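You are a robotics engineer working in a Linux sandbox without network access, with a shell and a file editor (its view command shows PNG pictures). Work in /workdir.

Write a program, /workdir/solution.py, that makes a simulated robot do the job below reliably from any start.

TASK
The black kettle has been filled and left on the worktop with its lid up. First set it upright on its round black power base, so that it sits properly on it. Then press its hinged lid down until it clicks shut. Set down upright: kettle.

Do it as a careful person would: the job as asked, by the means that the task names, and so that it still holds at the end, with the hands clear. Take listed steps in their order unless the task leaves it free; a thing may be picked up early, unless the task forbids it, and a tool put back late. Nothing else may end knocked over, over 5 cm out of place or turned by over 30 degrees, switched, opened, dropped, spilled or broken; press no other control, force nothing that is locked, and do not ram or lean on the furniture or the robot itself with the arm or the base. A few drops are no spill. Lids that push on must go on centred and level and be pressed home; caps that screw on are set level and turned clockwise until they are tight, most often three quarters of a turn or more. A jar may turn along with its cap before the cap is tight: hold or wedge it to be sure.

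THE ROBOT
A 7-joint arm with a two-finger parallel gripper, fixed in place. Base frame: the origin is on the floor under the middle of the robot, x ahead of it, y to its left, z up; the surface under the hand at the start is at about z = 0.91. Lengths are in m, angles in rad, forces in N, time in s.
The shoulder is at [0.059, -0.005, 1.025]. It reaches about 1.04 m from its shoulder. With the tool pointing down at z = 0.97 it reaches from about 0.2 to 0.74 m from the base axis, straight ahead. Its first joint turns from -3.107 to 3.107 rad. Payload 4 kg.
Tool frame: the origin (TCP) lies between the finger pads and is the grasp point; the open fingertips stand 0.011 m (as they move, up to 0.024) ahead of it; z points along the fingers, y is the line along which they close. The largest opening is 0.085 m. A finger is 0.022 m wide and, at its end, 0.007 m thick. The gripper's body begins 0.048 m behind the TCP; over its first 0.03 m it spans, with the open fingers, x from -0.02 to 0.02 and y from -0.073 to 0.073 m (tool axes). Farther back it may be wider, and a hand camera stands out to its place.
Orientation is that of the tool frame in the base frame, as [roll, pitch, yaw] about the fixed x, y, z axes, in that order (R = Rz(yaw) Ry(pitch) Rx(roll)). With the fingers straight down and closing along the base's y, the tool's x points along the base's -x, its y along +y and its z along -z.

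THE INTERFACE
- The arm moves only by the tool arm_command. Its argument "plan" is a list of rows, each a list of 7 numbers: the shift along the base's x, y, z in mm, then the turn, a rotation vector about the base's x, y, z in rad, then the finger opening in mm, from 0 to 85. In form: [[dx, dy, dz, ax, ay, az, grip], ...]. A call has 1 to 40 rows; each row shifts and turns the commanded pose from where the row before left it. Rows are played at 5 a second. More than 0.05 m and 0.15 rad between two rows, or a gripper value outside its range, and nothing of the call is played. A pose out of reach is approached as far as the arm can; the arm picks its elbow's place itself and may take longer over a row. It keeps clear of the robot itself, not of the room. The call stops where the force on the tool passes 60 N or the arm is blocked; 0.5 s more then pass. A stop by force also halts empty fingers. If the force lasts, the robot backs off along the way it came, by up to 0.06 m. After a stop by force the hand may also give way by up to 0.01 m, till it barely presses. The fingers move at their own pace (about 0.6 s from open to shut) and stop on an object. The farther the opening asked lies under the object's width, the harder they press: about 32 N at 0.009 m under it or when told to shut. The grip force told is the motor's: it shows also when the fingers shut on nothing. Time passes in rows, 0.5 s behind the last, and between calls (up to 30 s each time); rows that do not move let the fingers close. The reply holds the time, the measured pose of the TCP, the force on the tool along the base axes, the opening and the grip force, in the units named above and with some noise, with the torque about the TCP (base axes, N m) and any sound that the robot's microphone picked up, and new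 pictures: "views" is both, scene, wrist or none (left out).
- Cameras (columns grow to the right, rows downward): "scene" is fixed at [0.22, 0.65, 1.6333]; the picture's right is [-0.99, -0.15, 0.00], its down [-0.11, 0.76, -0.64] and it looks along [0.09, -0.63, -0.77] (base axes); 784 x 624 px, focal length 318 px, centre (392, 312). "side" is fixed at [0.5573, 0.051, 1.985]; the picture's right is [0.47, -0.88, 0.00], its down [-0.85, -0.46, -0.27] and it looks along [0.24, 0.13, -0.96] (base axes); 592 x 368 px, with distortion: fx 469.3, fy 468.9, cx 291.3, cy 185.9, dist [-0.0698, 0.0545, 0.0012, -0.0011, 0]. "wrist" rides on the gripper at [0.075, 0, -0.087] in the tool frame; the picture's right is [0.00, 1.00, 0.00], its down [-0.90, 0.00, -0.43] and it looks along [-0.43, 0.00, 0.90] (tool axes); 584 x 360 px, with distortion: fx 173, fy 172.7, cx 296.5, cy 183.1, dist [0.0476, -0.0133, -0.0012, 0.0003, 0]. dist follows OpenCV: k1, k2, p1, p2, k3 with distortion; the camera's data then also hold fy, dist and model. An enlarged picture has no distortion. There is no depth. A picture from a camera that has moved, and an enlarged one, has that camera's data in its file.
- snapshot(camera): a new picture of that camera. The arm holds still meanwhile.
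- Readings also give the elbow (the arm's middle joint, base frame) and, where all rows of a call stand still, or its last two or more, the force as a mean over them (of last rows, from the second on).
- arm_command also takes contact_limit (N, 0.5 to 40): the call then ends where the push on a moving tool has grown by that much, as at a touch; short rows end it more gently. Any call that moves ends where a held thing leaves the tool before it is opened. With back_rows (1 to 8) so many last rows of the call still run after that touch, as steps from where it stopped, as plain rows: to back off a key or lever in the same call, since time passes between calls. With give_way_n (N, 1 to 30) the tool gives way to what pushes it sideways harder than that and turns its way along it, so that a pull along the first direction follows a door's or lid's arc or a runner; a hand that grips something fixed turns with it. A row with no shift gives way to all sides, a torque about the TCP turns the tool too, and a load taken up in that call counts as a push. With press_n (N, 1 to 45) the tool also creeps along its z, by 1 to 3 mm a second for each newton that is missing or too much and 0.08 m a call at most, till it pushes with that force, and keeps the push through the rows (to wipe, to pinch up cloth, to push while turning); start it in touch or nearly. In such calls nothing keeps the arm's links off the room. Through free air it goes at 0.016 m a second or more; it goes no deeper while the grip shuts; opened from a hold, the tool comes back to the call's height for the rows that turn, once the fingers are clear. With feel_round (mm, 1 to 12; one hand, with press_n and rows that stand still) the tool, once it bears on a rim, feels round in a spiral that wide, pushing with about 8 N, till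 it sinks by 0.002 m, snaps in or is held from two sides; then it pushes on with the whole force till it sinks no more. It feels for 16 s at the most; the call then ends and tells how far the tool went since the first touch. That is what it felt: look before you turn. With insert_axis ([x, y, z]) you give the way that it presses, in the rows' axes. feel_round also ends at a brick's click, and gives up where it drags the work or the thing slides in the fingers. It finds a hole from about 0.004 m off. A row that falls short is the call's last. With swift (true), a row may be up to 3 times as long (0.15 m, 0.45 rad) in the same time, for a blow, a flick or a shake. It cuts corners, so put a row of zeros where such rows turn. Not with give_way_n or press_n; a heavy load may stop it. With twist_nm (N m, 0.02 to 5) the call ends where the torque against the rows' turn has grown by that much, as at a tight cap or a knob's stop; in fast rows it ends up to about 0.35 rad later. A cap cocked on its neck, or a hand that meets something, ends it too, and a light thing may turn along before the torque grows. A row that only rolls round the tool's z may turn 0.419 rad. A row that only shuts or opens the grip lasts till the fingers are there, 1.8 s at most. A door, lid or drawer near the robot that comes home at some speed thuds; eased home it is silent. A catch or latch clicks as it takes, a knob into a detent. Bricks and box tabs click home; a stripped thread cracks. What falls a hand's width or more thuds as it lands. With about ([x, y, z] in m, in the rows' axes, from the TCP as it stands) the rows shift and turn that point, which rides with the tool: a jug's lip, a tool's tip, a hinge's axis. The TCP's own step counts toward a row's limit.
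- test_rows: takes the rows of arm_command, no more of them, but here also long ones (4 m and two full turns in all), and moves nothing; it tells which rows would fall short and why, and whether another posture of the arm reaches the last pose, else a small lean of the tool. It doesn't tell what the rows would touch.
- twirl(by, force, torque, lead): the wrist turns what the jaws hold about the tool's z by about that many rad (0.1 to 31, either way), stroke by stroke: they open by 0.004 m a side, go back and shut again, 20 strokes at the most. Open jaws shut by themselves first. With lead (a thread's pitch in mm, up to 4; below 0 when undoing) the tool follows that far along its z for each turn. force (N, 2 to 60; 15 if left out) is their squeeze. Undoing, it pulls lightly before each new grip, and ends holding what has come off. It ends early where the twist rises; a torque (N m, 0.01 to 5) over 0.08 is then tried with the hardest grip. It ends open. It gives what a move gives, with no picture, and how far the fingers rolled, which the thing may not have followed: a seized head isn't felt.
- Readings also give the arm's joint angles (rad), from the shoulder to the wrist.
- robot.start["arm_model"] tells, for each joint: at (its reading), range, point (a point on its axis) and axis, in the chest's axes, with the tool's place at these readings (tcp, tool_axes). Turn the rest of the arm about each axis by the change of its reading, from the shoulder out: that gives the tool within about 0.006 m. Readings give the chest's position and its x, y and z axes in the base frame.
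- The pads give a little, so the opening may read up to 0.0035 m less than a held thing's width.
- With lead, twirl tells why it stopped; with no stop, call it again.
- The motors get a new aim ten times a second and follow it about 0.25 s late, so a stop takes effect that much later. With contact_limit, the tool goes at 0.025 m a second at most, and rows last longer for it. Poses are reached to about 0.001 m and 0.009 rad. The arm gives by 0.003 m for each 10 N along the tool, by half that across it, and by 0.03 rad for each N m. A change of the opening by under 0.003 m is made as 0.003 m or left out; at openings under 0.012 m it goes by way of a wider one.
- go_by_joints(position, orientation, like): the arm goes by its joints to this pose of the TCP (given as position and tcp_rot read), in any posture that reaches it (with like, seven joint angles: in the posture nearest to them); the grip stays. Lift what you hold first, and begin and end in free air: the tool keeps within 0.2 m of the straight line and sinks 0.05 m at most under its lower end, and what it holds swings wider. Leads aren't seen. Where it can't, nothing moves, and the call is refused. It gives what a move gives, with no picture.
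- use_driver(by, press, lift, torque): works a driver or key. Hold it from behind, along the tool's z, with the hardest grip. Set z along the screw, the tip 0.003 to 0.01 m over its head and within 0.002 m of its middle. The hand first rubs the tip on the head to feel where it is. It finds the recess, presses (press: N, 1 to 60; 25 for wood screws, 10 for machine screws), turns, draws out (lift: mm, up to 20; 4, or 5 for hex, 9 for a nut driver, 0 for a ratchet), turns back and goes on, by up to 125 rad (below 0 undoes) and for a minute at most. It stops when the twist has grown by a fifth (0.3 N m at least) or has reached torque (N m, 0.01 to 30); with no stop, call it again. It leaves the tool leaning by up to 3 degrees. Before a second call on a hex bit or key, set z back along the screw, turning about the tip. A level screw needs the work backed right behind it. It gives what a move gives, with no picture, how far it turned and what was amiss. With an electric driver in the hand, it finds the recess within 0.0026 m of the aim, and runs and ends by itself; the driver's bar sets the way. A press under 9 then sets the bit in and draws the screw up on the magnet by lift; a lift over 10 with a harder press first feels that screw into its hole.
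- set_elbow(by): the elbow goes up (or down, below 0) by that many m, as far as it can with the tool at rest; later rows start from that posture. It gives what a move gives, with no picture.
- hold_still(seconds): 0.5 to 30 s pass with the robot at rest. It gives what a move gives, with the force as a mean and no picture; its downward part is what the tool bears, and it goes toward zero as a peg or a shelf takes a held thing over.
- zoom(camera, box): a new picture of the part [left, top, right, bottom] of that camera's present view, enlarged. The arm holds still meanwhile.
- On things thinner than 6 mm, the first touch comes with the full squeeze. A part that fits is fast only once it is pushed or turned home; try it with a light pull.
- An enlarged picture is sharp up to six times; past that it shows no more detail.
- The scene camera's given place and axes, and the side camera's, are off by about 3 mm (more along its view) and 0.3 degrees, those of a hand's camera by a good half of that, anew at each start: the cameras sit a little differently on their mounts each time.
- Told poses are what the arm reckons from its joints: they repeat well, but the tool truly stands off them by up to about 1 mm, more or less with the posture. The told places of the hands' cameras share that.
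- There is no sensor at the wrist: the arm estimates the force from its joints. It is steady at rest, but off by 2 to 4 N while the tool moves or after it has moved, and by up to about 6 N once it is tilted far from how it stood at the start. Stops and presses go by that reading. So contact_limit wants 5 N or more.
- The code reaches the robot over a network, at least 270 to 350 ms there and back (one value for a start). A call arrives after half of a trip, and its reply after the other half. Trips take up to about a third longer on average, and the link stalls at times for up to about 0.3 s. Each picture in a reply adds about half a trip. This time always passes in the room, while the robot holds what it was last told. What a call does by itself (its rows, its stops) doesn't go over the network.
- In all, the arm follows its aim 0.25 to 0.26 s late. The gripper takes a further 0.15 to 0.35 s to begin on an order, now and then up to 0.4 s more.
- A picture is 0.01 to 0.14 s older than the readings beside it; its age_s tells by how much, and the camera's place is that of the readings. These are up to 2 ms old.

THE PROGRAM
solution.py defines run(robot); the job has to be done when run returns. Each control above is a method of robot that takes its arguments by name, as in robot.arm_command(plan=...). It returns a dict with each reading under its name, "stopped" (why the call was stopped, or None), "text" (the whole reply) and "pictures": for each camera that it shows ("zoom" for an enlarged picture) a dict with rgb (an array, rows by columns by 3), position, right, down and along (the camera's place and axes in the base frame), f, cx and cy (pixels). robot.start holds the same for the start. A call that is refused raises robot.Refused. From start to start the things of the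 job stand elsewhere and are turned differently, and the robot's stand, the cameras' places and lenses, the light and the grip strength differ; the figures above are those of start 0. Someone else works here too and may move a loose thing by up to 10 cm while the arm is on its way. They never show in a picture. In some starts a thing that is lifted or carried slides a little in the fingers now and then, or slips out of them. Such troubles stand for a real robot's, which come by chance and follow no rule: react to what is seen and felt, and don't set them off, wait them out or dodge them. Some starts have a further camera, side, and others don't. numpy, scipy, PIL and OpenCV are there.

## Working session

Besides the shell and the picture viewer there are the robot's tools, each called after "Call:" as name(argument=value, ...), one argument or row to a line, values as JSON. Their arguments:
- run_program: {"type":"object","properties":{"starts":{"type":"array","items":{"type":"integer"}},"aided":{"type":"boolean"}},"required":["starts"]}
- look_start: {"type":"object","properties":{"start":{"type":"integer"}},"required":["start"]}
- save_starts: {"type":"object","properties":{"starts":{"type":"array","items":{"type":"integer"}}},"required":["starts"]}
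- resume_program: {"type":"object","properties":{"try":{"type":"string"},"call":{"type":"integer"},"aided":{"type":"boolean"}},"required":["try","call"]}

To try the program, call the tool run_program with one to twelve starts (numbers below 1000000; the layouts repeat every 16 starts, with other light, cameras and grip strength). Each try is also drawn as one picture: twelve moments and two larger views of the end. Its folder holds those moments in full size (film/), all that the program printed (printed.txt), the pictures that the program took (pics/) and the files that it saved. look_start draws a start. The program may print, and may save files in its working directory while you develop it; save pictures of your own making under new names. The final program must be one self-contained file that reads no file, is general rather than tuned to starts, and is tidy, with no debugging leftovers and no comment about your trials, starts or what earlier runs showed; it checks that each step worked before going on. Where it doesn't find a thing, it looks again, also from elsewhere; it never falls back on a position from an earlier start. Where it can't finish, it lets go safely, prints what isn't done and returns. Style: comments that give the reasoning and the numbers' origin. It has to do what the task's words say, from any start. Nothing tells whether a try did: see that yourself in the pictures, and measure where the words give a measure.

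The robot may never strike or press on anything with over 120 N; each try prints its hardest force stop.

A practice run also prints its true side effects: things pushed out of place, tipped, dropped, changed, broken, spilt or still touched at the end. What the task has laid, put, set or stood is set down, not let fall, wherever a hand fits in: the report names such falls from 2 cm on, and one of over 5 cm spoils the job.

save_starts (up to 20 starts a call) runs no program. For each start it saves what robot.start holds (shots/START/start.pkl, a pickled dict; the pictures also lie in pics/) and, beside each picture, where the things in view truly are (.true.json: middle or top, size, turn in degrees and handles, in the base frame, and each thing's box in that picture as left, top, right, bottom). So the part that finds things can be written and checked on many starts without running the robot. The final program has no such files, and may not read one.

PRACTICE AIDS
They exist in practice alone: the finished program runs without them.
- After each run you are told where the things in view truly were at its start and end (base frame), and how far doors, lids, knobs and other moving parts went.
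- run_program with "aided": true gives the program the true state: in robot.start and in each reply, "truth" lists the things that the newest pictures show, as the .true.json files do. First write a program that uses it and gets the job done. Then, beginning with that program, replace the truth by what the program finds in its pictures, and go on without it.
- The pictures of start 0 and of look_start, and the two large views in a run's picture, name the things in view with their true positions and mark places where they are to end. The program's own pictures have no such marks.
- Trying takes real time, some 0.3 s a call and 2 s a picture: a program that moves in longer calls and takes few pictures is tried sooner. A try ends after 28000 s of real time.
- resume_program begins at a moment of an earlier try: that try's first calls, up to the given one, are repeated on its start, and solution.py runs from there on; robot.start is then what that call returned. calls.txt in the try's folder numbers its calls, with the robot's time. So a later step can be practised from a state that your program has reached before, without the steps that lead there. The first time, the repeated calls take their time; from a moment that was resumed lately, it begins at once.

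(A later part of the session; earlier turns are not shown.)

View /workdir/m1.png

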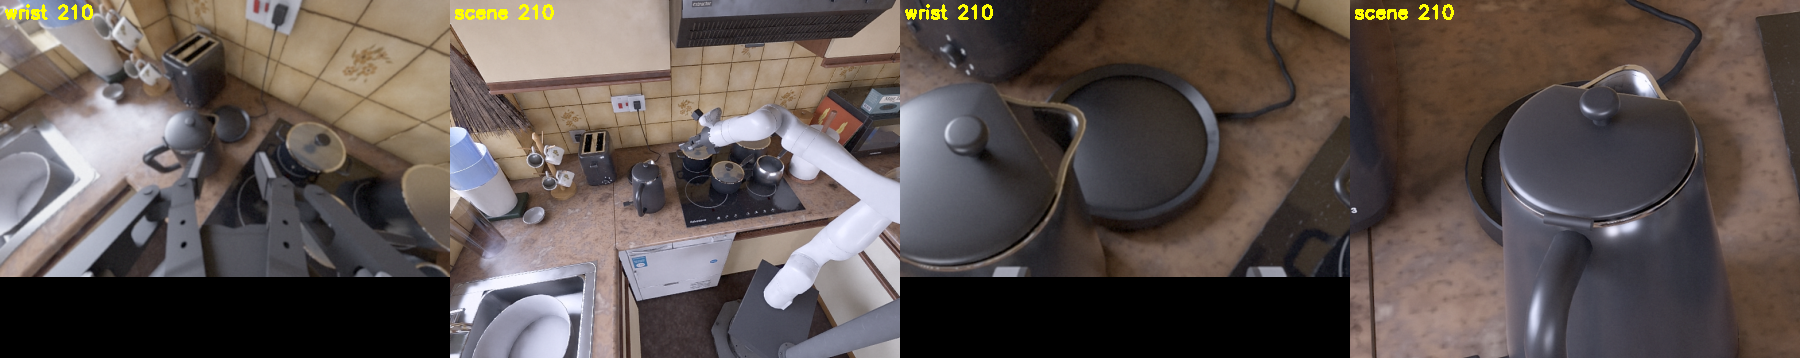

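View /workdir/m.png

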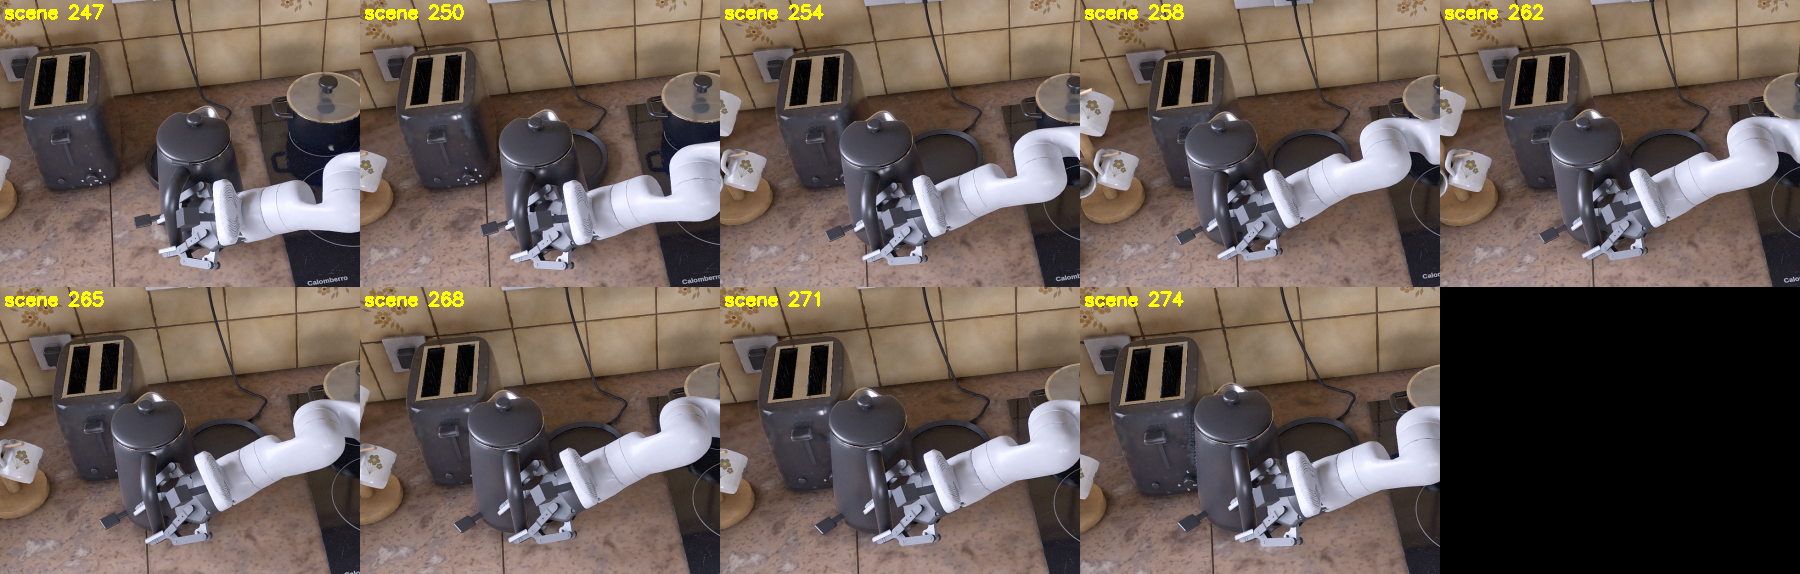

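```bash
cd /workdir && wc -l src/*.py && cat src/d_find.py
```

```text
   79 src/a_geom.py
   83 src/b_shapes.py
  168 src/c_view.py
  126 src/d_find.py
  187 src/e_arm.py
  507 src/f_job.py
 1150 total


# ----------------------------------------------------------------------------------------------------------------------
# Finding the kettle, its base, the cord and the free worktop
# ----------------------------------------------------------------------------------------------------------------------

def contrast(view, inside, outside):
    """The step in tone between pairs of points, capped so that a whole outline outweighs a few strong edges."""
    rise = view.sample(view.project(outside)) - view.sample(view.project(inside))
    return np.nan_to_num(np.clip(rise, -0.3, 0.4)) * (view.depth(inside) > 0.02)


def likely_places(views, profile, grid, count):
    """The places on the grid where a dark, round thing shows best. The profile lists points of its outline as
    degrees from the side that faces the camera, radius and height."""
    angle, radius, height = np.array(profile, float).T
    places, score = grid[..., None, :], np.zeros(grid.shape[:2])
    for view in views:
        outward = level(bearing(view.eye - places) + deg(angle))
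        edge = places + radius[:, None] * outward + height[:, None] * UP
        sight = unit(view.eye - edge)
        across = 0.011 * unit(outward - sight * (outward * sight).sum(-1, keepdims=True))  # just over a grid step
        score += contrast(view, edge - across, edge + across).mean(-1)
    peaks = np.argwhere(score == ndimage.maximum_filter(score, 7))
    return grid[tuple(peaks[np.argsort(-score[tuple(peaks.T)])[:count]].T)]


def best_match(views, candidates, shifts, width):
    """The candidate whose outline, at the best of the shifts, has most contrast over this width to either side."""
    scores = []
    for thing in candidates:
        score = np.zeros(len(shifts))
        for view in views:
            points, normals, _ = outline(view, [thing], 1.7 * width)
            moved, across = points + shifts[:, None], width * normals @ view.axes[:2]
            score += contrast(view, moved - across, moved + across).sum(1) / (len(points) + 10)
        thing.foot = thing.foot + shifts[score.argmax()]
        scores.append(score.max())
    return candidates[np.argmax(scores)]


def search_base(views, grid, kettle):
    """The best fit of the base on the grid. Its outline is its lower edge in front and its rim behind."""
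    profile = [(a, 0.09, RIM * (abs(a) > 90)) for a in range(-180, 180, 15)]
    guesses = [Thing(base_parts(), place, np.eye(3)) for place in likely_places(views, profile, grid, 5)]
    return best_fit(guesses, LYING, views, [kettle])


def kettle_at(foot, yaw, lid, base):
    """The kettle as it would rest here: on the worktop, in the seat, on the rim, or propped against the rim."""
    away = np.inf if base is None else apart(foot, base.foot)
    height, axes = 0.0, turn(yaw * UP)
    if away < 0.09:
        height = SEAT if away < IN_SEAT else RIM
    elif away < FOOT + 0.088:
        tilt = np.arctan2(RIM, away + FOOT - 0.088)  # the foot's far edge is on the worktop, the rim (0.088) under it
        height, axes = FOOT * np.sin(tilt), turn(tilt * level(bearing(foot - base.foot) + np.pi / 2)) @ axes
    return Thing(kettle_parts(lid), np.r_[foot[:2], TOP + height], axes)


def refit(kettle, views, base):
    """Fits a kettle that is at rest, with the freedom that its place leaves it."""
    if kettle.foot[2] < TOP + 0.001:
        return fit([kettle], [STANDING], views)
    skews = fit([kettle], [RAISED], views, [base], NARROW)
    return skews if kettle.support > FOUND else fit([kettle], [RAISED], views, [base])  # it may lean far


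def search_kettle(views, grid, lid, base, last=None):
    """The best fit of the kettle on the grid: first its round body, then the way the handle points, then all of it."""
    profile = [(a, 0.079 - 0.1 * z, z) for a in (-90, 90) for z in np.linspace(0.02, 0.18, 7)]  # the tapering sides
    profile += [(a, FOOT, 0) for a in range(-60, 61, 20)] + [(a, 0.06, 0.196) for a in range(120, 241, 30)]
    shifts, yaws = box(*[np.linspace(-0.02, 0.02, 9)] * 2, [0]), deg(np.arange(0, 360, 10))
    if base is not None:
        grid = grid + RIM * UP * (apart(grid, base.foot) < 0.13)[..., None]  # about there the base lifts it
    guesses = [best_match(views, [kettle_at(place, yaw, lid, base) for yaw in yaws], shifts, 0.006)
               for place in likely_places(views, profile, grid, 3)]
    if last is not None:
        guesses.append(kettle_at(last.foot, last.yaw, lid, base))
    for guess in guesses:
        refit(guess, views, base)
    return max(guesses, key=lambda guess: guess.support)


def cord_on_seat(view, base):
    """If the base's cord lies across the seat: a point on its nearer half and the direction across it. Else None."""
    grid = plane(base.foot + SEAT * UP, 0.07, 0.001)
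    edges = ndimage.gaussian_gradient_magnitude(view.sample(view.project(grid), view.shades[..., 1]), 1.2)
    # Within 6 cm of its middle a bare seat is evenly shaded. 300 mm2 of edges are 5 cm of a 6 mm cord.
    points = grid[(apart(grid, base.foot) < 0.06) & (edges > 0.04)]
    if len(points) < 300:
        return None
    nearer = points[apart(points, 0) <= np.median(apart(points, 0))]
    return nearer.mean(0), np.cross(UP, np.linalg.eigh(np.cov(points.T))[1][:, -1])


class Worktop:
    """A map, in cells of 1 cm, of where bare worktop shows round the base. Each view has a vote on each cell."""

    def __init__(self, views, base, kettle):
        grid = plane(base.foot, 0.6)
        away = apart(grid, base.foot)
        votes = np.zeros(away.shape)
        for view in views:
            pixels = view.project(grid)
            red, green, blue = (view.sample(pixels, view.shades[..., k]) for k in range(3))
            covered = np.zeros(view.tone.shape, np.float32)
            for part in kettle.placed():
                view.paint(covered, part)
            seen = np.isfinite(red) & (view.depth(grid) > 0.05) & (view.sample(pixels, covered) == 0)
            colour = np.stack([red, red - green, green - blue], -1)
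            usual = colour[seen & (away > 0.1) & (away < 0.25)]
            if len(usual) > 200:
                for k in (0, 1):  # the lighter and redder quarter of what surrounds the base is surely worktop
                    usual = usual[usual[:, k] >= np.median(usual[:, k])]
                off = colour - np.median(usual, 0)
                # Toaster, hob and pans are darker than a shadow on it (0.58 as bright); the tiles are yellower.
                votes += seen * np.where((off[..., 0] > -0.55) & (off[..., 2] - off[..., 1] < 0.13), 1, -1)
        free = ndimage.median_filter((votes > 0) | (away < 0.1) | (apart(grid, kettle.foot) < 0.14), 5)
        self.room = 0.01 * (ndimage.distance_transform_edt(free) - ndimage.distance_transform_edt(~free))
        self.corner = grid[0, 0]

    def clearance(self, points):
        """The distance of each point from what isn't worktop; below 0 where it is over such a thing."""
        cells = (points - self.corner)[..., :2] / 0.01
        return ndimage.map_coordinates(self.room, np.moveaxis(cells, -1, 0), order=1, mode='nearest')
```

```bash
cd /workdir && cat src/f_job.py
```

```text
# ----------------------------------------------------------------------------------------------------------------------
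# The job. Grips are tool poses in the kettle's frame, and openings are in mm.
# ----------------------------------------------------------------------------------------------------------------------

# The filled kettle weighs 14.5 N and so twists its handle with 1.8 N m, too much for the pads' friction. The hand
# therefore comes from the side that has no switch and rolls until the bar lies slantwise between the pads, bearing
# on an upper edge of one and a lower edge of the other. Wedged so, the bar holds the jaws about 44 mm apart.
GRIP_POINT = np.array([0.1255, 0, 0.10])  # the middle of the handle's straight part
BAR_LEAN = deg(1.4)  # by so much that part leans towards the body
LIFT = (GRIP_POINT + 0.003 * aim(deg(-90), deg(30))[:, 2], aim(deg(-90), deg(30), deg(-35)))
LIFT_ENTRY = (LIFT[0], aim(deg(-90), deg(30), deg(-15)))  # rolled less, the bar passes freely between the fingers
ENTRY_GAP, LOOSE_GAP, LIFT_GAP = 47, 49, 39  # no wider than needed, as the inner finger passes close to the body

# The shut fingertips (24 mm ahead of the TCP) have their lower edge (11 mm down) on the knob of the lid, which rests
# 3 mm ajar. The hand points only slightly down, as there is no room for it upright under the cupboards.
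PRESS_AXES = aim(deg(-90), deg(25))
PRESS = (np.array([-0.013, -0.006, 0.228]) + PRESS_AXES @ (0.011, 0, -0.024), PRESS_AXES)

CARRY = RIM + 0.015  # the foot's height on the way: it clears the rim even after a slide, and cannot fall far
SWEEP = RIM + 0.004  # lower than a 6 mm cord on the rim, so that the foot pushes that cord off the seat
FAR = 0.86  # with the base farther out than this, the kettle takes about all the torque that the shoulder has


class Unfinished(Exception):
    """The job cannot go on; the text says why."""


def behind_lid(angle, off):
    """The shut fingertips this far behind the lid when it is open by this angle: 8 cm up it, and beside its knob."""
    axes = aim(deg(-90), deg(20))
    return HINGE + turn([0, angle, 0]) @ (-0.08, 0.025, off) - 0.024 * axes[:, 2], axes


def upright(place, yaw, height):
    """A planned place of the kettle, with its foot this high above the worktop."""
    return Thing([], np.r_[place[:2], TOP + height], turn(yaw * UP))


def leg(start, end, step=0.02):
    """Upright places from one to another, at the latter's height. The handle never swings round the far side."""
    def from_outward(kettle):
        return (kettle.yaw - bearing(kettle.foot)) % (2 * np.pi)

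    spin = from_outward(end) - from_outward(start) + bearing(end.foot) - bearing(start.foot)
    count = int(max(apart(start.foot, end.foot), 0.15 * abs(spin)) / step) + 1  # the hand is 0.15 off the axis
    return [upright(start.foot + s * (end.foot - start.foot), start.yaw + s * spin, end.foot[2] - TOP)
            for s in np.arange(1, count + 1) / count]


class Job:
    """What is known of the scene, and the steps of the job."""

    def __init__(self, robot):
        self.arm = Arm(robot)
        self.kettle = self.base = self.worktop = self.cord = self.kettle_views = None
        self.lid = LID_UP  # the lid's angle, as last seen
        self.hold = None  # while the kettle is held: the tool's pose in its frame
        self.base_place = None  # where the base was when the route was planned
        self.base_gone = False  # whether it has left that place since
        self.sweeping = True  # whether a cord on the seat is to be pushed off
        self.on_base = False
        self.placings = self.presses = 0

    def work(self):
        """Looks and does the next open step, until the kettle is seen seated and its lid down after a click."""
        self.draw_in()
        for _ in range(12):  # a plain job takes three rounds; the rest are for turning the kettle and for mishaps
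            self.look()
            self.on_base = self.seated()
            if not self.on_base and self.liftable(self.kettle):
                self.place()
            elif not self.on_base:
                self.swivel()
            elif self.lid or not self.arm.clicked:
                self.shut_lid()
            else:
                return
        raise Unfinished('too many attempts')

    # Free moves

    def draw_in(self):
        """Brings the hand up into the free layer, near the robot, where there is no hood above it."""
        arm = self.arm
        inward = 0.33 * level(bearing(arm.tcp))
        if not arm.move((inward + arm.tcp[2] * UP, arm.axes), (inward + HIGH * UP, arm.axes)):
            self.rise()

    def overhead(self, tcp, axes):
        """The pose in the free layer that is most like this one: drawn in, turned outward or flatter as need be."""
        askew = wrap(bearing(axes[:, 2]) - bearing(tcp))
        across = unit(np.cross(axes[:, 2], UP))
        options = [(abs(radius - apart(tcp, 0)) + 0.15 * abs(share * askew) + 0.05 * flatter, radius, share, flatter)
                   for radius in np.arange(0.38, 0.621, 0.02) for share in (0, 0.15, 0.3, 0.5)
                   for flatter in deg([0, 10, 20, 30, 40])]
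        for _, radius, share, flatter in sorted(options):
            pose = radius * level(bearing(tcp)) + HIGH * UP, turn(-share * askew * UP) @ turn(flatter * across) @ axes
            if not self.arm.intrusion(*pose) and self.arm.reaches(pose):
                return pose
        raise Unfinished('the arm cannot get above the kettle')

    def rise(self):
        arm = self.arm
        if arm.tcp[2] < HIGH - 0.02 and not arm.move(self.overhead(arm.tcp, arm.axes)):
            raise Unfinished('the way up is blocked')

    def withdraw(self):
        """Leaves the handle backwards and a little upwards, which keeps the hand off the pans."""
        self.arm.move(backed((self.arm.tcp + 0.035 * UP, self.arm.axes)), speed=0.06)
        self.rise()

    def overlook(self, target, aside=0.0):
        """Points the wrist camera at the target from about 0.3 m short of it, swung aside about the robot's axis."""
        self.rise()
        poses = []
        for farther in (0, 0.06):  # the arm may find no way to a pose close to itself
            distance = np.clip(apart(target, 0) - 0.3, 0.42, 0.62) + farther
            tcp = distance * level(bearing(target) + aside) + HIGH * UP
            sight = target - tcp - 0.1 * UP  # the camera is 0.1 above and 0.05 behind the TCP
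            # It looks 25 degrees below the fingers; taking off only 15 leaves the target just above them.
            pitch = np.clip(np.arctan2(-sight[2], apart(sight, 0) + 0.05) - deg(15), deg(25), deg(50))
            poses.append((tcp, aim(bearing(sight), pitch)))
        if not (any(self.arm.swing(*pose) for pose in poses) or self.arm.move(poses[0])):
            raise Unfinished('the arm cannot get to where it would look from')

    # Looking

    def look(self):
        """Finds kettle and base where they were last seen, or else anywhere in reach."""
        if not (self.kettle and self.find_kettle() and self.find_base()):
            self.survey()
            if not (self.find_kettle() and self.find_base()):
                raise Unfinished('the kettle or its base cannot be made out')

    def survey(self):
        """Looks round, in one direction after another, until both show roughly."""
        grid = plane(np.array([0.3, 0, TOP]), 0.9)
        views = []
        for direction in deg([-10, -55, 35, -100, 80]):
            self.overlook(0.75 * level(direction) + TOP * UP)
            views = views[:-1] + self.arm.views()  # all wrist views so far, and the newest of the scene
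            known = self.base if self.base and self.base.support > FOUND else None
            self.kettle = search_kettle(views, grid, self.lid, known)
            self.base = search_base(views, grid, self.kettle)
            self.log('survey')
            if min(self.kettle.support, self.base.support) > (FOUND + CHANCE) / 2:  # a closer look follows
                return
        raise Unfinished('the kettle or its base is nowhere in sight')

    def find_kettle(self):
        """Looks closely at the kettle and its lid, from up to three sides."""
        middle = self.kettle.foot + 0.13 * UP
        grid = plane(np.r_[middle[:2], TOP], 0.15)  # someone may have moved it by 0.1
        for aside in (0, 0.35, -0.35):
            self.overlook(middle, aside)
            views = self.arm.views(middle, 0.3)
            up, down = (search_kettle(views, grid, lid, self.base, self.kettle) for lid in (LID_UP, 0.0))
            self.log('find', up.support, up.top_support, down.support)
            # A raised lid may show faintly against the tiles, so the fit of the whole has a say as well.
            is_up = up.top_support + 2 * (up.support - down.support) > 0.12
            kettle, lid = (up, LID_UP) if is_up else (down, 0.0)
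            if kettle.support > FOUND:
                self.kettle, self.lid, self.kettle_views = kettle, lid, views
                self.arm.clicked &= not is_up  # whatever clicked, it wasn't the lid's catch
                self.log('kettle')
                return True
        return False

    def find_base(self):
        """Looks closely at the base and what is round it, from up to three sides."""
        arm = self.arm
        # Under the kettle it shows as a narrow ring; the hand then stands aside, not to hide it from the scene camera.
        for aside in (0.3, 0, -0.3) if apart(self.kettle.foot, self.base.foot) < OVERLAP else (0, -0.3, 0.3):
            self.overlook(self.base.foot, aside)
            kettle, wide = self.kettle, arm.views()
            base, cord = search_base(wide, plane(self.base.foot, 0.15), kettle), None
            if apart(kettle.foot, base.foot) < OVERLAP:
                # Fitted together, the two share the cameras' errors, and the one's offset from the other is exact.
                views = arm.views((kettle.foot + base.foot) / 2 + 0.12 * UP, 0.24) + self.kettle_views
                pairs = [(kettle.copy(), guess) for guess in (base, self.base.copy())]
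                for pair in pairs:
                    fit(pair, [RAISED, LYING], views, reaches=NARROW)
                kettle, base = max(pairs, key=lambda pair: pair[0].support + pair[1].support)
            else:
                views = arm.views(base.foot, 0.14)
                fit([base], [LYING], views, [kettle])
                cord = cord_on_seat(views[0], base) if views and self.sweeping else None
            if base.support > FOUND:
                self.kettle, self.base, self.cord = kettle, base, cord
                self.worktop = Worktop(wide + wide[:1], base, kettle)  # the wrist view is nearer, and votes twice
                self.log('base')
                return True
            self.log('no base', base.support)
        return False

    def seated(self):
        """Whether the kettle sits in the seat. With an edge on the 6 mm rim or on the cord, it leans by 2.2 degrees
        or more; with the lid down, its outline tells the lean less well. If it leans even after a second placing,
        what lies under it cannot be cleared, and the middle of the seat is the best there is."""
        lean = 6 if self.placings > 1 else 1.5 if self.lid else 2.8
        return apart(self.kettle.foot, self.base.foot) < IN_SEAT and self.kettle.tilt < deg(lean)

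    # Getting to the kettle

    def liftable(self, kettle):
        """Whether the arm can reach the lifting grip on a kettle that stands so, and leave it again."""
        grasp = kettle.pose(LIFT)
        return self.arm.reaches(grasp, backed(grasp))

    def get_ready(self, pose, opening, elbow_out=0.0):
        """Comes down just short of a pose at the kettle, and makes sure from there that the kettle hasn't moved."""
        arm, kettle = self.arm, self.kettle
        ready = backed(kettle.pose(pose))
        self.rise()
        above = self.overhead(*ready)
        if not (arm.swing(*above, elbow_out) or arm.swing(*above) or arm.move(above) and arm.at(*above)):
            raise Unfinished('the arm cannot get above the kettle')
        if not arm.move(ready, grip=opening, contact_limit=15):  # moving and tilting put the reading off by 4 + 6 N
            return False
        seen = kettle.copy()
        skews = refit(seen, arm.views(kettle.foot + 0.13 * UP, 0.2), self.base)
        if seen.support < FOUND or apart(seen.foot, kettle.foot) > 0.015:  # more than the earlier look can be off
            self.log('moved', seen.support, (seen.foot - kettle.foot) * 1000)
            return False
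        kettle.foot, kettle.axes, kettle.support = seen.foot, seen.axes, seen.support
        # From so near, the wrist camera places the kettle to a millimetre or two, and that aligns the scene camera.
        arm.scene_skew, arm.scene_error = arm.scene_skew + skews[-1], 0.002
        self.log('ready')
        return True

    def approach(self, grasp, opening, elbow_out=0.0):
        """Slides the open fingers round the handle. Where they touch something, they come back."""
        arm, kettle = self.arm, self.kettle
        if not self.get_ready(grasp, opening, elbow_out):
            return False
        # 8 N is twice the reading's error in motion, and about what it takes to slide the kettle.
        if arm.move(backed(kettle.pose(grasp), 0.05), rest=0) and arm.move(kettle.pose(grasp), contact_limit=8):
            return True
        arm.move(backed(kettle.pose(grasp)))
        return False

    # Turning the kettle on the worktop, where its handle points so that the lifting grip is out of reach

    def plan_swivel(self):
        """A plain grip on the bar, and the places through which it can drag the kettle round, as far as needed or
        as one grip reaches."""
        kettle = self.kettle
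        pivot = kettle.foot - 0.02 * level(kettle.yaw)  # dragged by its handle, it turns about a point past its axis

        def swung(angle):
            return upright(pivot + 0.02 * level(kettle.yaw + angle), kettle.yaw + angle, kettle.foot[2] - TOP)

        angles = np.arange(0, 2 * np.pi, deg(5)) - (kettle.yaw - bearing(kettle.foot)) % (2 * np.pi)
        margin = ndimage.distance_transform_edt([self.liftable(swung(angle)) for angle in angles])
        if not margin.any():
            raise Unfinished('the kettle stands out of reach')
        goal = min(angles[margin >= min(5, margin.max())], key=abs)  # 25 degrees inside what can be lifted
        way = [swung(angle) for angle in np.linspace(0, goal, int(abs(goal) / deg(8)) + 2)]
        plans = []
        for side, pitch in product(deg(np.arange(-90, 101, 10)), deg([25, 40, 50])):
            axes = turn([0, -BAR_LEAN, 0]) @ aim(np.pi + side, pitch)
            grasp = GRIP_POINT - 0.006 * axes[:, 2], axes
            poses = self.arm.in_reach(place.pose(grasp) for place in way)
            if len(poses) > 1:
                # Turn far, with fingers that point away from the robot and keep clear of the kettle's body.
                short = abs(goal) * (len(way) - len(poses)) / (len(way) - 1)
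                askew = max(abs(wrap(bearing(axes[:, 2]) - bearing(kettle.foot))) for _, axes in poses)
                cost = 3 * short + askew + 2 * max(0, abs(side) - deg(70)) + abs(pitch - deg(40))
                plans.append((cost, grasp, way[1:len(poses)]))
        if not plans:
            raise Unfinished('the handle points where the arm cannot reach it')
        return min(plans, key=lambda plan: plan[0])[1:]

    def swivel(self):
        """Pinches the bar, which a gap of its own width confirms, and drags the kettle round by it."""
        arm, kettle = self.arm, self.kettle
        grasp, way = self.plan_swivel()
        self.log('swivel', np.degrees(wrap(way[-1].yaw - kettle.yaw)))
        planned = kettle.foot
        if not self.approach(grasp, 42):  # 10 mm to spare on either side of the 22 mm bar
            return
        arm.set_grip(15)
        if abs(arm.gap - 2 * BAR) < 0.005:
            poses = [place.pose(grasp) for place in way]
            arm.move(*[(tcp + kettle.foot - planned, axes) for tcp, axes in poses], speed=0.1)
            kettle.foot, kettle.axes = way[-1].foot, way[-1].axes  # where the next look begins
        self.log('swivelled')
        arm.set_grip(42)
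        self.withdraw()

    # Setting the kettle on its base

    def plan_route(self):
        """The stops on the way: a gate clear of the base, a point 6 cm short of its middle, and its middle.

        A cord across the seat runs from front to back, so the foot then comes in low from one side and pushes it
        off. It hooks towards the back first, to clear the cord's far part. On the last stretch it turns by 25
        degrees, which rolls slack towards the cord's fixed end; a taut cord would drag the light base round."""
        base, arm, outward = self.base, self.arm, bearing(self.base.foot)
        height, twist = (CARRY, 0.0) if self.cord is None else (SWEEP, deg(25))
        plans = []
        for yaw in outward + deg(np.arange(80, 151, 5)):  # the handle on the left, so the hand points outward
            goal = upright(base.foot, yaw, height)
            if not (self.liftable(goal) and arm.reaches(goal.pose(behind_lid(LID_UP, 0.045)), goal.pose(PRESS))):
                continue
            for entry, bend in product(deg(np.arange(90, 221, 10)), deg([0, -25, 25, -50, 50])):
                side = np.sign(wrap(entry + bend))
                if twist and max(side * angle % (2 * np.pi) for angle in (entry, entry + bend)) > deg(152):
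                    continue  # from the front, the foot would meet the cord end on
                via = upright(base.foot + 0.06 * level(outward + entry + bend), yaw + side * twist, height)
                gate = upright(via.foot + 0.15 * level(outward + entry), via.yaw, CARRY)
                if not arm.reaches(via.pose(LIFT), gate.pose(LIFT)):
                    continue
                # Other things being equal: a straight way in, with the handle in the middle of its range.
                cost = 1e-3 * (yaw + side * twist / 2 - outward - deg(115)) ** 2 + 1e-4 * bend ** 2
                stops = [gate, via, goal]
                cost += self.crowding(stops)
                if twist:
                    hook = outward + side * deg(57 if apart(base.foot, 0) < FAR else 90)  # not outward if far
                    stops.insert(2, upright(base.foot + 0.024 * level(hook), via.yaw, height))
                plans.append((cost, stops))
        if not plans:
            raise Unfinished('the base stands out of reach')
        return min(plans, key=lambda plan: plan[0])[1]

    def crowding(self, stops):
        """The cost of a route for passing within 4 cm of other things, and for not keeping to one side of a cord."""
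        way = [place for start, end in zip([self.kettle, *stops], stops) for place in leg(start, end, 0.04)]
        extent = np.vstack([ring(FOOT, 0, 16), 0.125 * level(deg(-60)),  # the foot and the switch,
                            [(0.137, 0, 0), (0.16, -0.02, 0), (0.18, 0.06, 0), (0.16, 0.12, 0)]])  # handle and hand
        room = self.worktop.clearance(np.array([place.foot + extent @ place.axes.T for place in way]))
        cost = 0.1 * (np.clip(0.04 - room, 0, 0.08) ** 2).sum()
        if self.cord is not None:
            point, across = self.cord
            aside = np.array([place.foot - point for place in way[-6:-2]]) @ across
            cost += 2 * min((np.maximum(0.055 - sign * aside, 0) ** 2).mean() for sign in (-1, 1))
        return cost

    @property
    def holding(self):
        """Whether the bar is wedged: otherwise the jaws reach the opening asked, and press on nothing."""
        return self.hold is not None and self.arm.reading['grip_force'] > 6 and self.arm.gap > LIFT_GAP / 1000

    def follow(self):
        """Moves the kettle's known place along with the hand."""
        self.kettle.axes = self.arm.axes @ self.hold[1].T
        self.kettle.foot = self.arm.tcp - self.kettle.axes @ self.hold[0]

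    def check_hold(self):
        """Sees how the kettle hangs in the fingers now and where the base is. False if it is unsafe to go on."""
        kettle, base, arm = self.kettle, self.base, self.arm
        self.follow()
        if not self.holding:
            self.log('lost')
            return False
        views = arm.view('scene', (kettle.foot + base.foot) / 2 + 0.12 * UP, 0.2 + apart(kettle.foot, base.foot) / 3)
        # The bar stays between the pads. Two guesses: the kettle hangs as it did, or has slid down and swung.
        pinch = arm.tcp + arm.axes @ LIFT[1].T @ (GRIP_POINT - LIFT[0])
        pivot = np.array([GRIP_POINT[0], 0, self.hold[0][2]])
        swings = [turn(angle * UP) @ kettle.axes for angle in deg([0, *range(-30, 31, 2)])]
        as_before, *swung = (Thing(kettle.parts, pinch - axes @ pivot, axes) for axes in swings)
        slipped = best_match(views, swung, box([0], [0], np.arange(-0.03, 0.007, 0.003)), 0.003)
        as_before.pivot = slipped.pivot = pivot
        seen = best_fit([as_before, slipped], HELD, views, reaches=NARROW[1:])
        if seen.support > FOUND:
            kettle.foot, kettle.axes = seen.foot, seen.axes
            self.hold = (arm.tcp - kettle.foot) @ kettle.axes, kettle.axes.T @ arm.axes
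        nudged = best_fit([base.copy()], NUDGED, views, [kettle])
        if nudged.support > FOUND:
            base.foot = nudged.foot
        # The base is missing if a quarter of its outline should show and doesn't. It may be pushed by 5 cm at most.
        missing = seen.support > FOUND and nudged.support < CHANCE and nudged.seen > 25
        self.base_gone = missing or apart(base.foot, self.base_place) > 0.035
        self.log('hold', seen=seen, nudged=nudged)
        # After 3 cm of sliding the pads near the bend of the handle; swung far, the body nears the hand.
        firm = self.hold[0][2] - LIFT[0][2] < 0.03 and np.linalg.norm(turn_between(LIFT[1], self.hold[1])) < deg(35)
        return seen.support > CHANCE and firm and not self.base_gone

    def carry(self, goal, hop):
        """Carries the kettle to the goal, upright, with a check after each hop of so many 2 cm steps."""
        arm, kettle, height = self.arm, self.kettle, goal.foot[2] - TOP
        way = leg(kettle, goal)
        for part in np.array_split(way, -(-len(way) // hop)):
            # A slide is made good on the move; a large one, or one that would take the foot against the rim, first.
            grazing = (abs(apart(kettle.foot, self.base.foot) - OVERLAP) < 0.03
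                       and kettle.foot[2] - FOOT * kettle.tilt < TOP + RIM)
            if grazing or goal.foot[2] - kettle.foot[2] > 0.008 or kettle.tilt > deg(4):
                arm.move(upright(kettle.foot, kettle.yaw, height).pose(self.hold), speed=0.03, rest=3)
                if not self.check_hold():
                    return False
            places = upright(kettle.foot, kettle.yaw, height), *part
            arm.move(*[place.pose(self.hold) for place in places], speed=0.04, rest=3)  # slowly, for the water
            if not self.check_hold():
                return False
        return True

    def with_base(self, stop):
        """A stop of the route, shifted as far as the base has been since the route was planned."""
        return upright(stop.foot + self.base.foot - self.base_place, stop.yaw, stop.foot[2] - TOP)

    def bring_over_seat(self, stops):
        """Carries the kettle from the gate to just above the middle of the seat."""
        kettle, base = self.kettle, self.base
        hop, near = (2, 0.003) if self.cord is None else (1, 0.006)  # a cord pushes back, and can drag the base
        if not all(self.carry(self.with_base(stop), hop) for stop in stops):
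            self.sweeping &= not (self.base_gone and apart(kettle.foot, base.foot) < OVERLAP)  # push it no farther
            return False
        for _ in range(2):
            centred = apart(kettle.foot, base.foot) <= near and kettle.tilt <= deg(1)
            if not (centred or self.carry(upright(base.foot, kettle.yaw, SWEEP), 2)):
                return False
        return True

    def place(self):
        """Lifts the kettle and sets it on the base or, if anything is amiss, down where it stands safely."""
        arm, kettle, base = self.arm, self.kettle, self.base
        gate, *inward = self.plan_route()
        self.log('route', *[np.r_[(k.foot - base.foot)[:2] * 1000, np.degrees(k.yaw)].astype(int) for k in (gate, *inward[:-1])], self.cord is not None)
        self.base_place, self.base_gone = base.foot, False
        misplaced = apart(kettle.foot, base.foot) < OVERLAP  # then it is first taken off, to get a view of the seat
        elbow_out = deg(55) if apart(base.foot, 0) > FAR else 0.0  # that shares the load among the shoulder's joints
        if not self.approach(LIFT_ENTRY, ENTRY_GAP, elbow_out):
            return
        start = upright(kettle.foot, kettle.yaw, CARRY)
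        arm.move(kettle.pose(LIFT), grip=LOOSE_GAP, rest=3, speed=0.1)
        arm.set_grip(LIFT_GAP)
        self.hold = LIFT
        arm.shift(start.foot - kettle.foot, speed=0.02, rest=3)
        if self.check_hold() and self.carry(gate, 3) and not misplaced and self.bring_over_seat(inward):
            self.placings += 1
        elif self.holding:
            # Half over the base it would tip off the rim. If the base has gone, only the place it came from is sure.
            away = apart(kettle.foot, base.foot)
            stops = [self.with_base(gate)] if away < OVERLAP and (away > 0.05 or self.base_gone) else []
            for stop in stops + ([start] if self.base_gone and not misplaced else []):
                arm.move(*[place.pose(self.hold) for place in leg(kettle, stop)], speed=0.04)
                self.follow()
        self.put_down()

    def put_down(self):
        """Lowers the kettle until most of its weight is off the hand, frees the bar and leaves."""
        arm = self.arm
        if self.holding:
            arm.shift(-0.06 * UP, speed=0.01, contact_limit=9)
        self.follow()
        self.log('down')
        self.hold = None
        arm.set_grip(min(85, max(LOOSE_GAP, 1000 * arm.gap + 4)))  # changes under 3 mm may be left out
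        unrolled = arm.tcp, arm.axes @ LIFT[1].T @ LIFT_ENTRY[1]
        if not arm.move(unrolled, speed=0.1, grip=ENTRY_GAP):  # it stops once if it feels the bar leave the pads
            arm.move(unrolled, speed=0.1)
        self.withdraw()

    # Shutting the lid

    def shut_lid(self):
        """Tips the lid over if it is up, and presses its knob straight down until it clicks."""
        arm, kettle = self.arm, self.kettle
        if self.presses == 3:
            raise Unfinished('the lid does not click shut')
        start = behind_lid(LID_UP, 0.045) if self.lid else (PRESS[0] + 0.05 * UP, PRESS[1])
        if not self.get_ready(start, 0):
            return
        self.presses += 1
        knob, axes = kettle.pose(PRESS)
        arm.move(kettle.pose(start), speed=0.1)
        if self.lid:  # the fingers follow its arc; below about 70 degrees it sinks by its own weight, onto its catch
            arc = [kettle.pose(behind_lid(angle, 0.022)) for angle in deg([82, 70, 60, 50, 40, 30])]
            arm.move(*arc, speed=0.03, contact_limit=10)
        self.log('pushed')
        arm.move((knob + 0.015 * UP, axes), speed=0.05, rest=3)
        arm.shift(-0.03 * UP, speed=0.01, contact_limit=6)
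        for push in (10, 15, 21, 28, 36, 45):  # a catch takes up to 40 N
            if arm.clicked or arm.tcp[2] < knob[2] - 0.03:  # lower than that, the fingers have missed the lid
                break
            arm.move(rest=10, press_n=push, insert_axis=[0, 0, -1])
            self.log('press', push, (arm.tcp[2] - knob[2]) * 1000, arm.reading['force'], arm.clicked)
        for _ in range(6):  # the arm's aim lies up to 5 cm under the knob by now, so go by the measured height
            if arm.tcp[2] < knob[2] + 0.02:
                arm.shift(0.02 * UP, speed=0.05)
        arm.move(backed((arm.tcp, arm.axes), 0.2))

    def let_go(self):
        """Sets down what is held and takes the hand away, as far as that is possible."""
        with suppress(Unfinished, self.arm.robot.Refused):
            if self.hold is not None:
                self.put_down()
            elif self.arm.tcp[2] < HIGH - 0.02:
                self.withdraw()


def run(robot):
    job = Job(robot)
    try:
        job.work()
    except (Unfinished, robot.Refused) as why:
        job.let_go()
        undone = 'pressing the lid shut' if job.on_base else 'setting the kettle on its base and pressing its lid shut'
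        print(f'Not done: {undone} ({why}).')
        return
    if job.kettle.tilt < deg(2.8):
        print('Done: the kettle sits on its base, and its lid has clicked shut.')
    else:
        print('Not quite done: the kettle is in the middle of its base and its lid has clicked shut, but it leans by '
              f'{np.degrees(job.kettle.tilt):.0f} degrees; something on the seat could not be cleared.')
```

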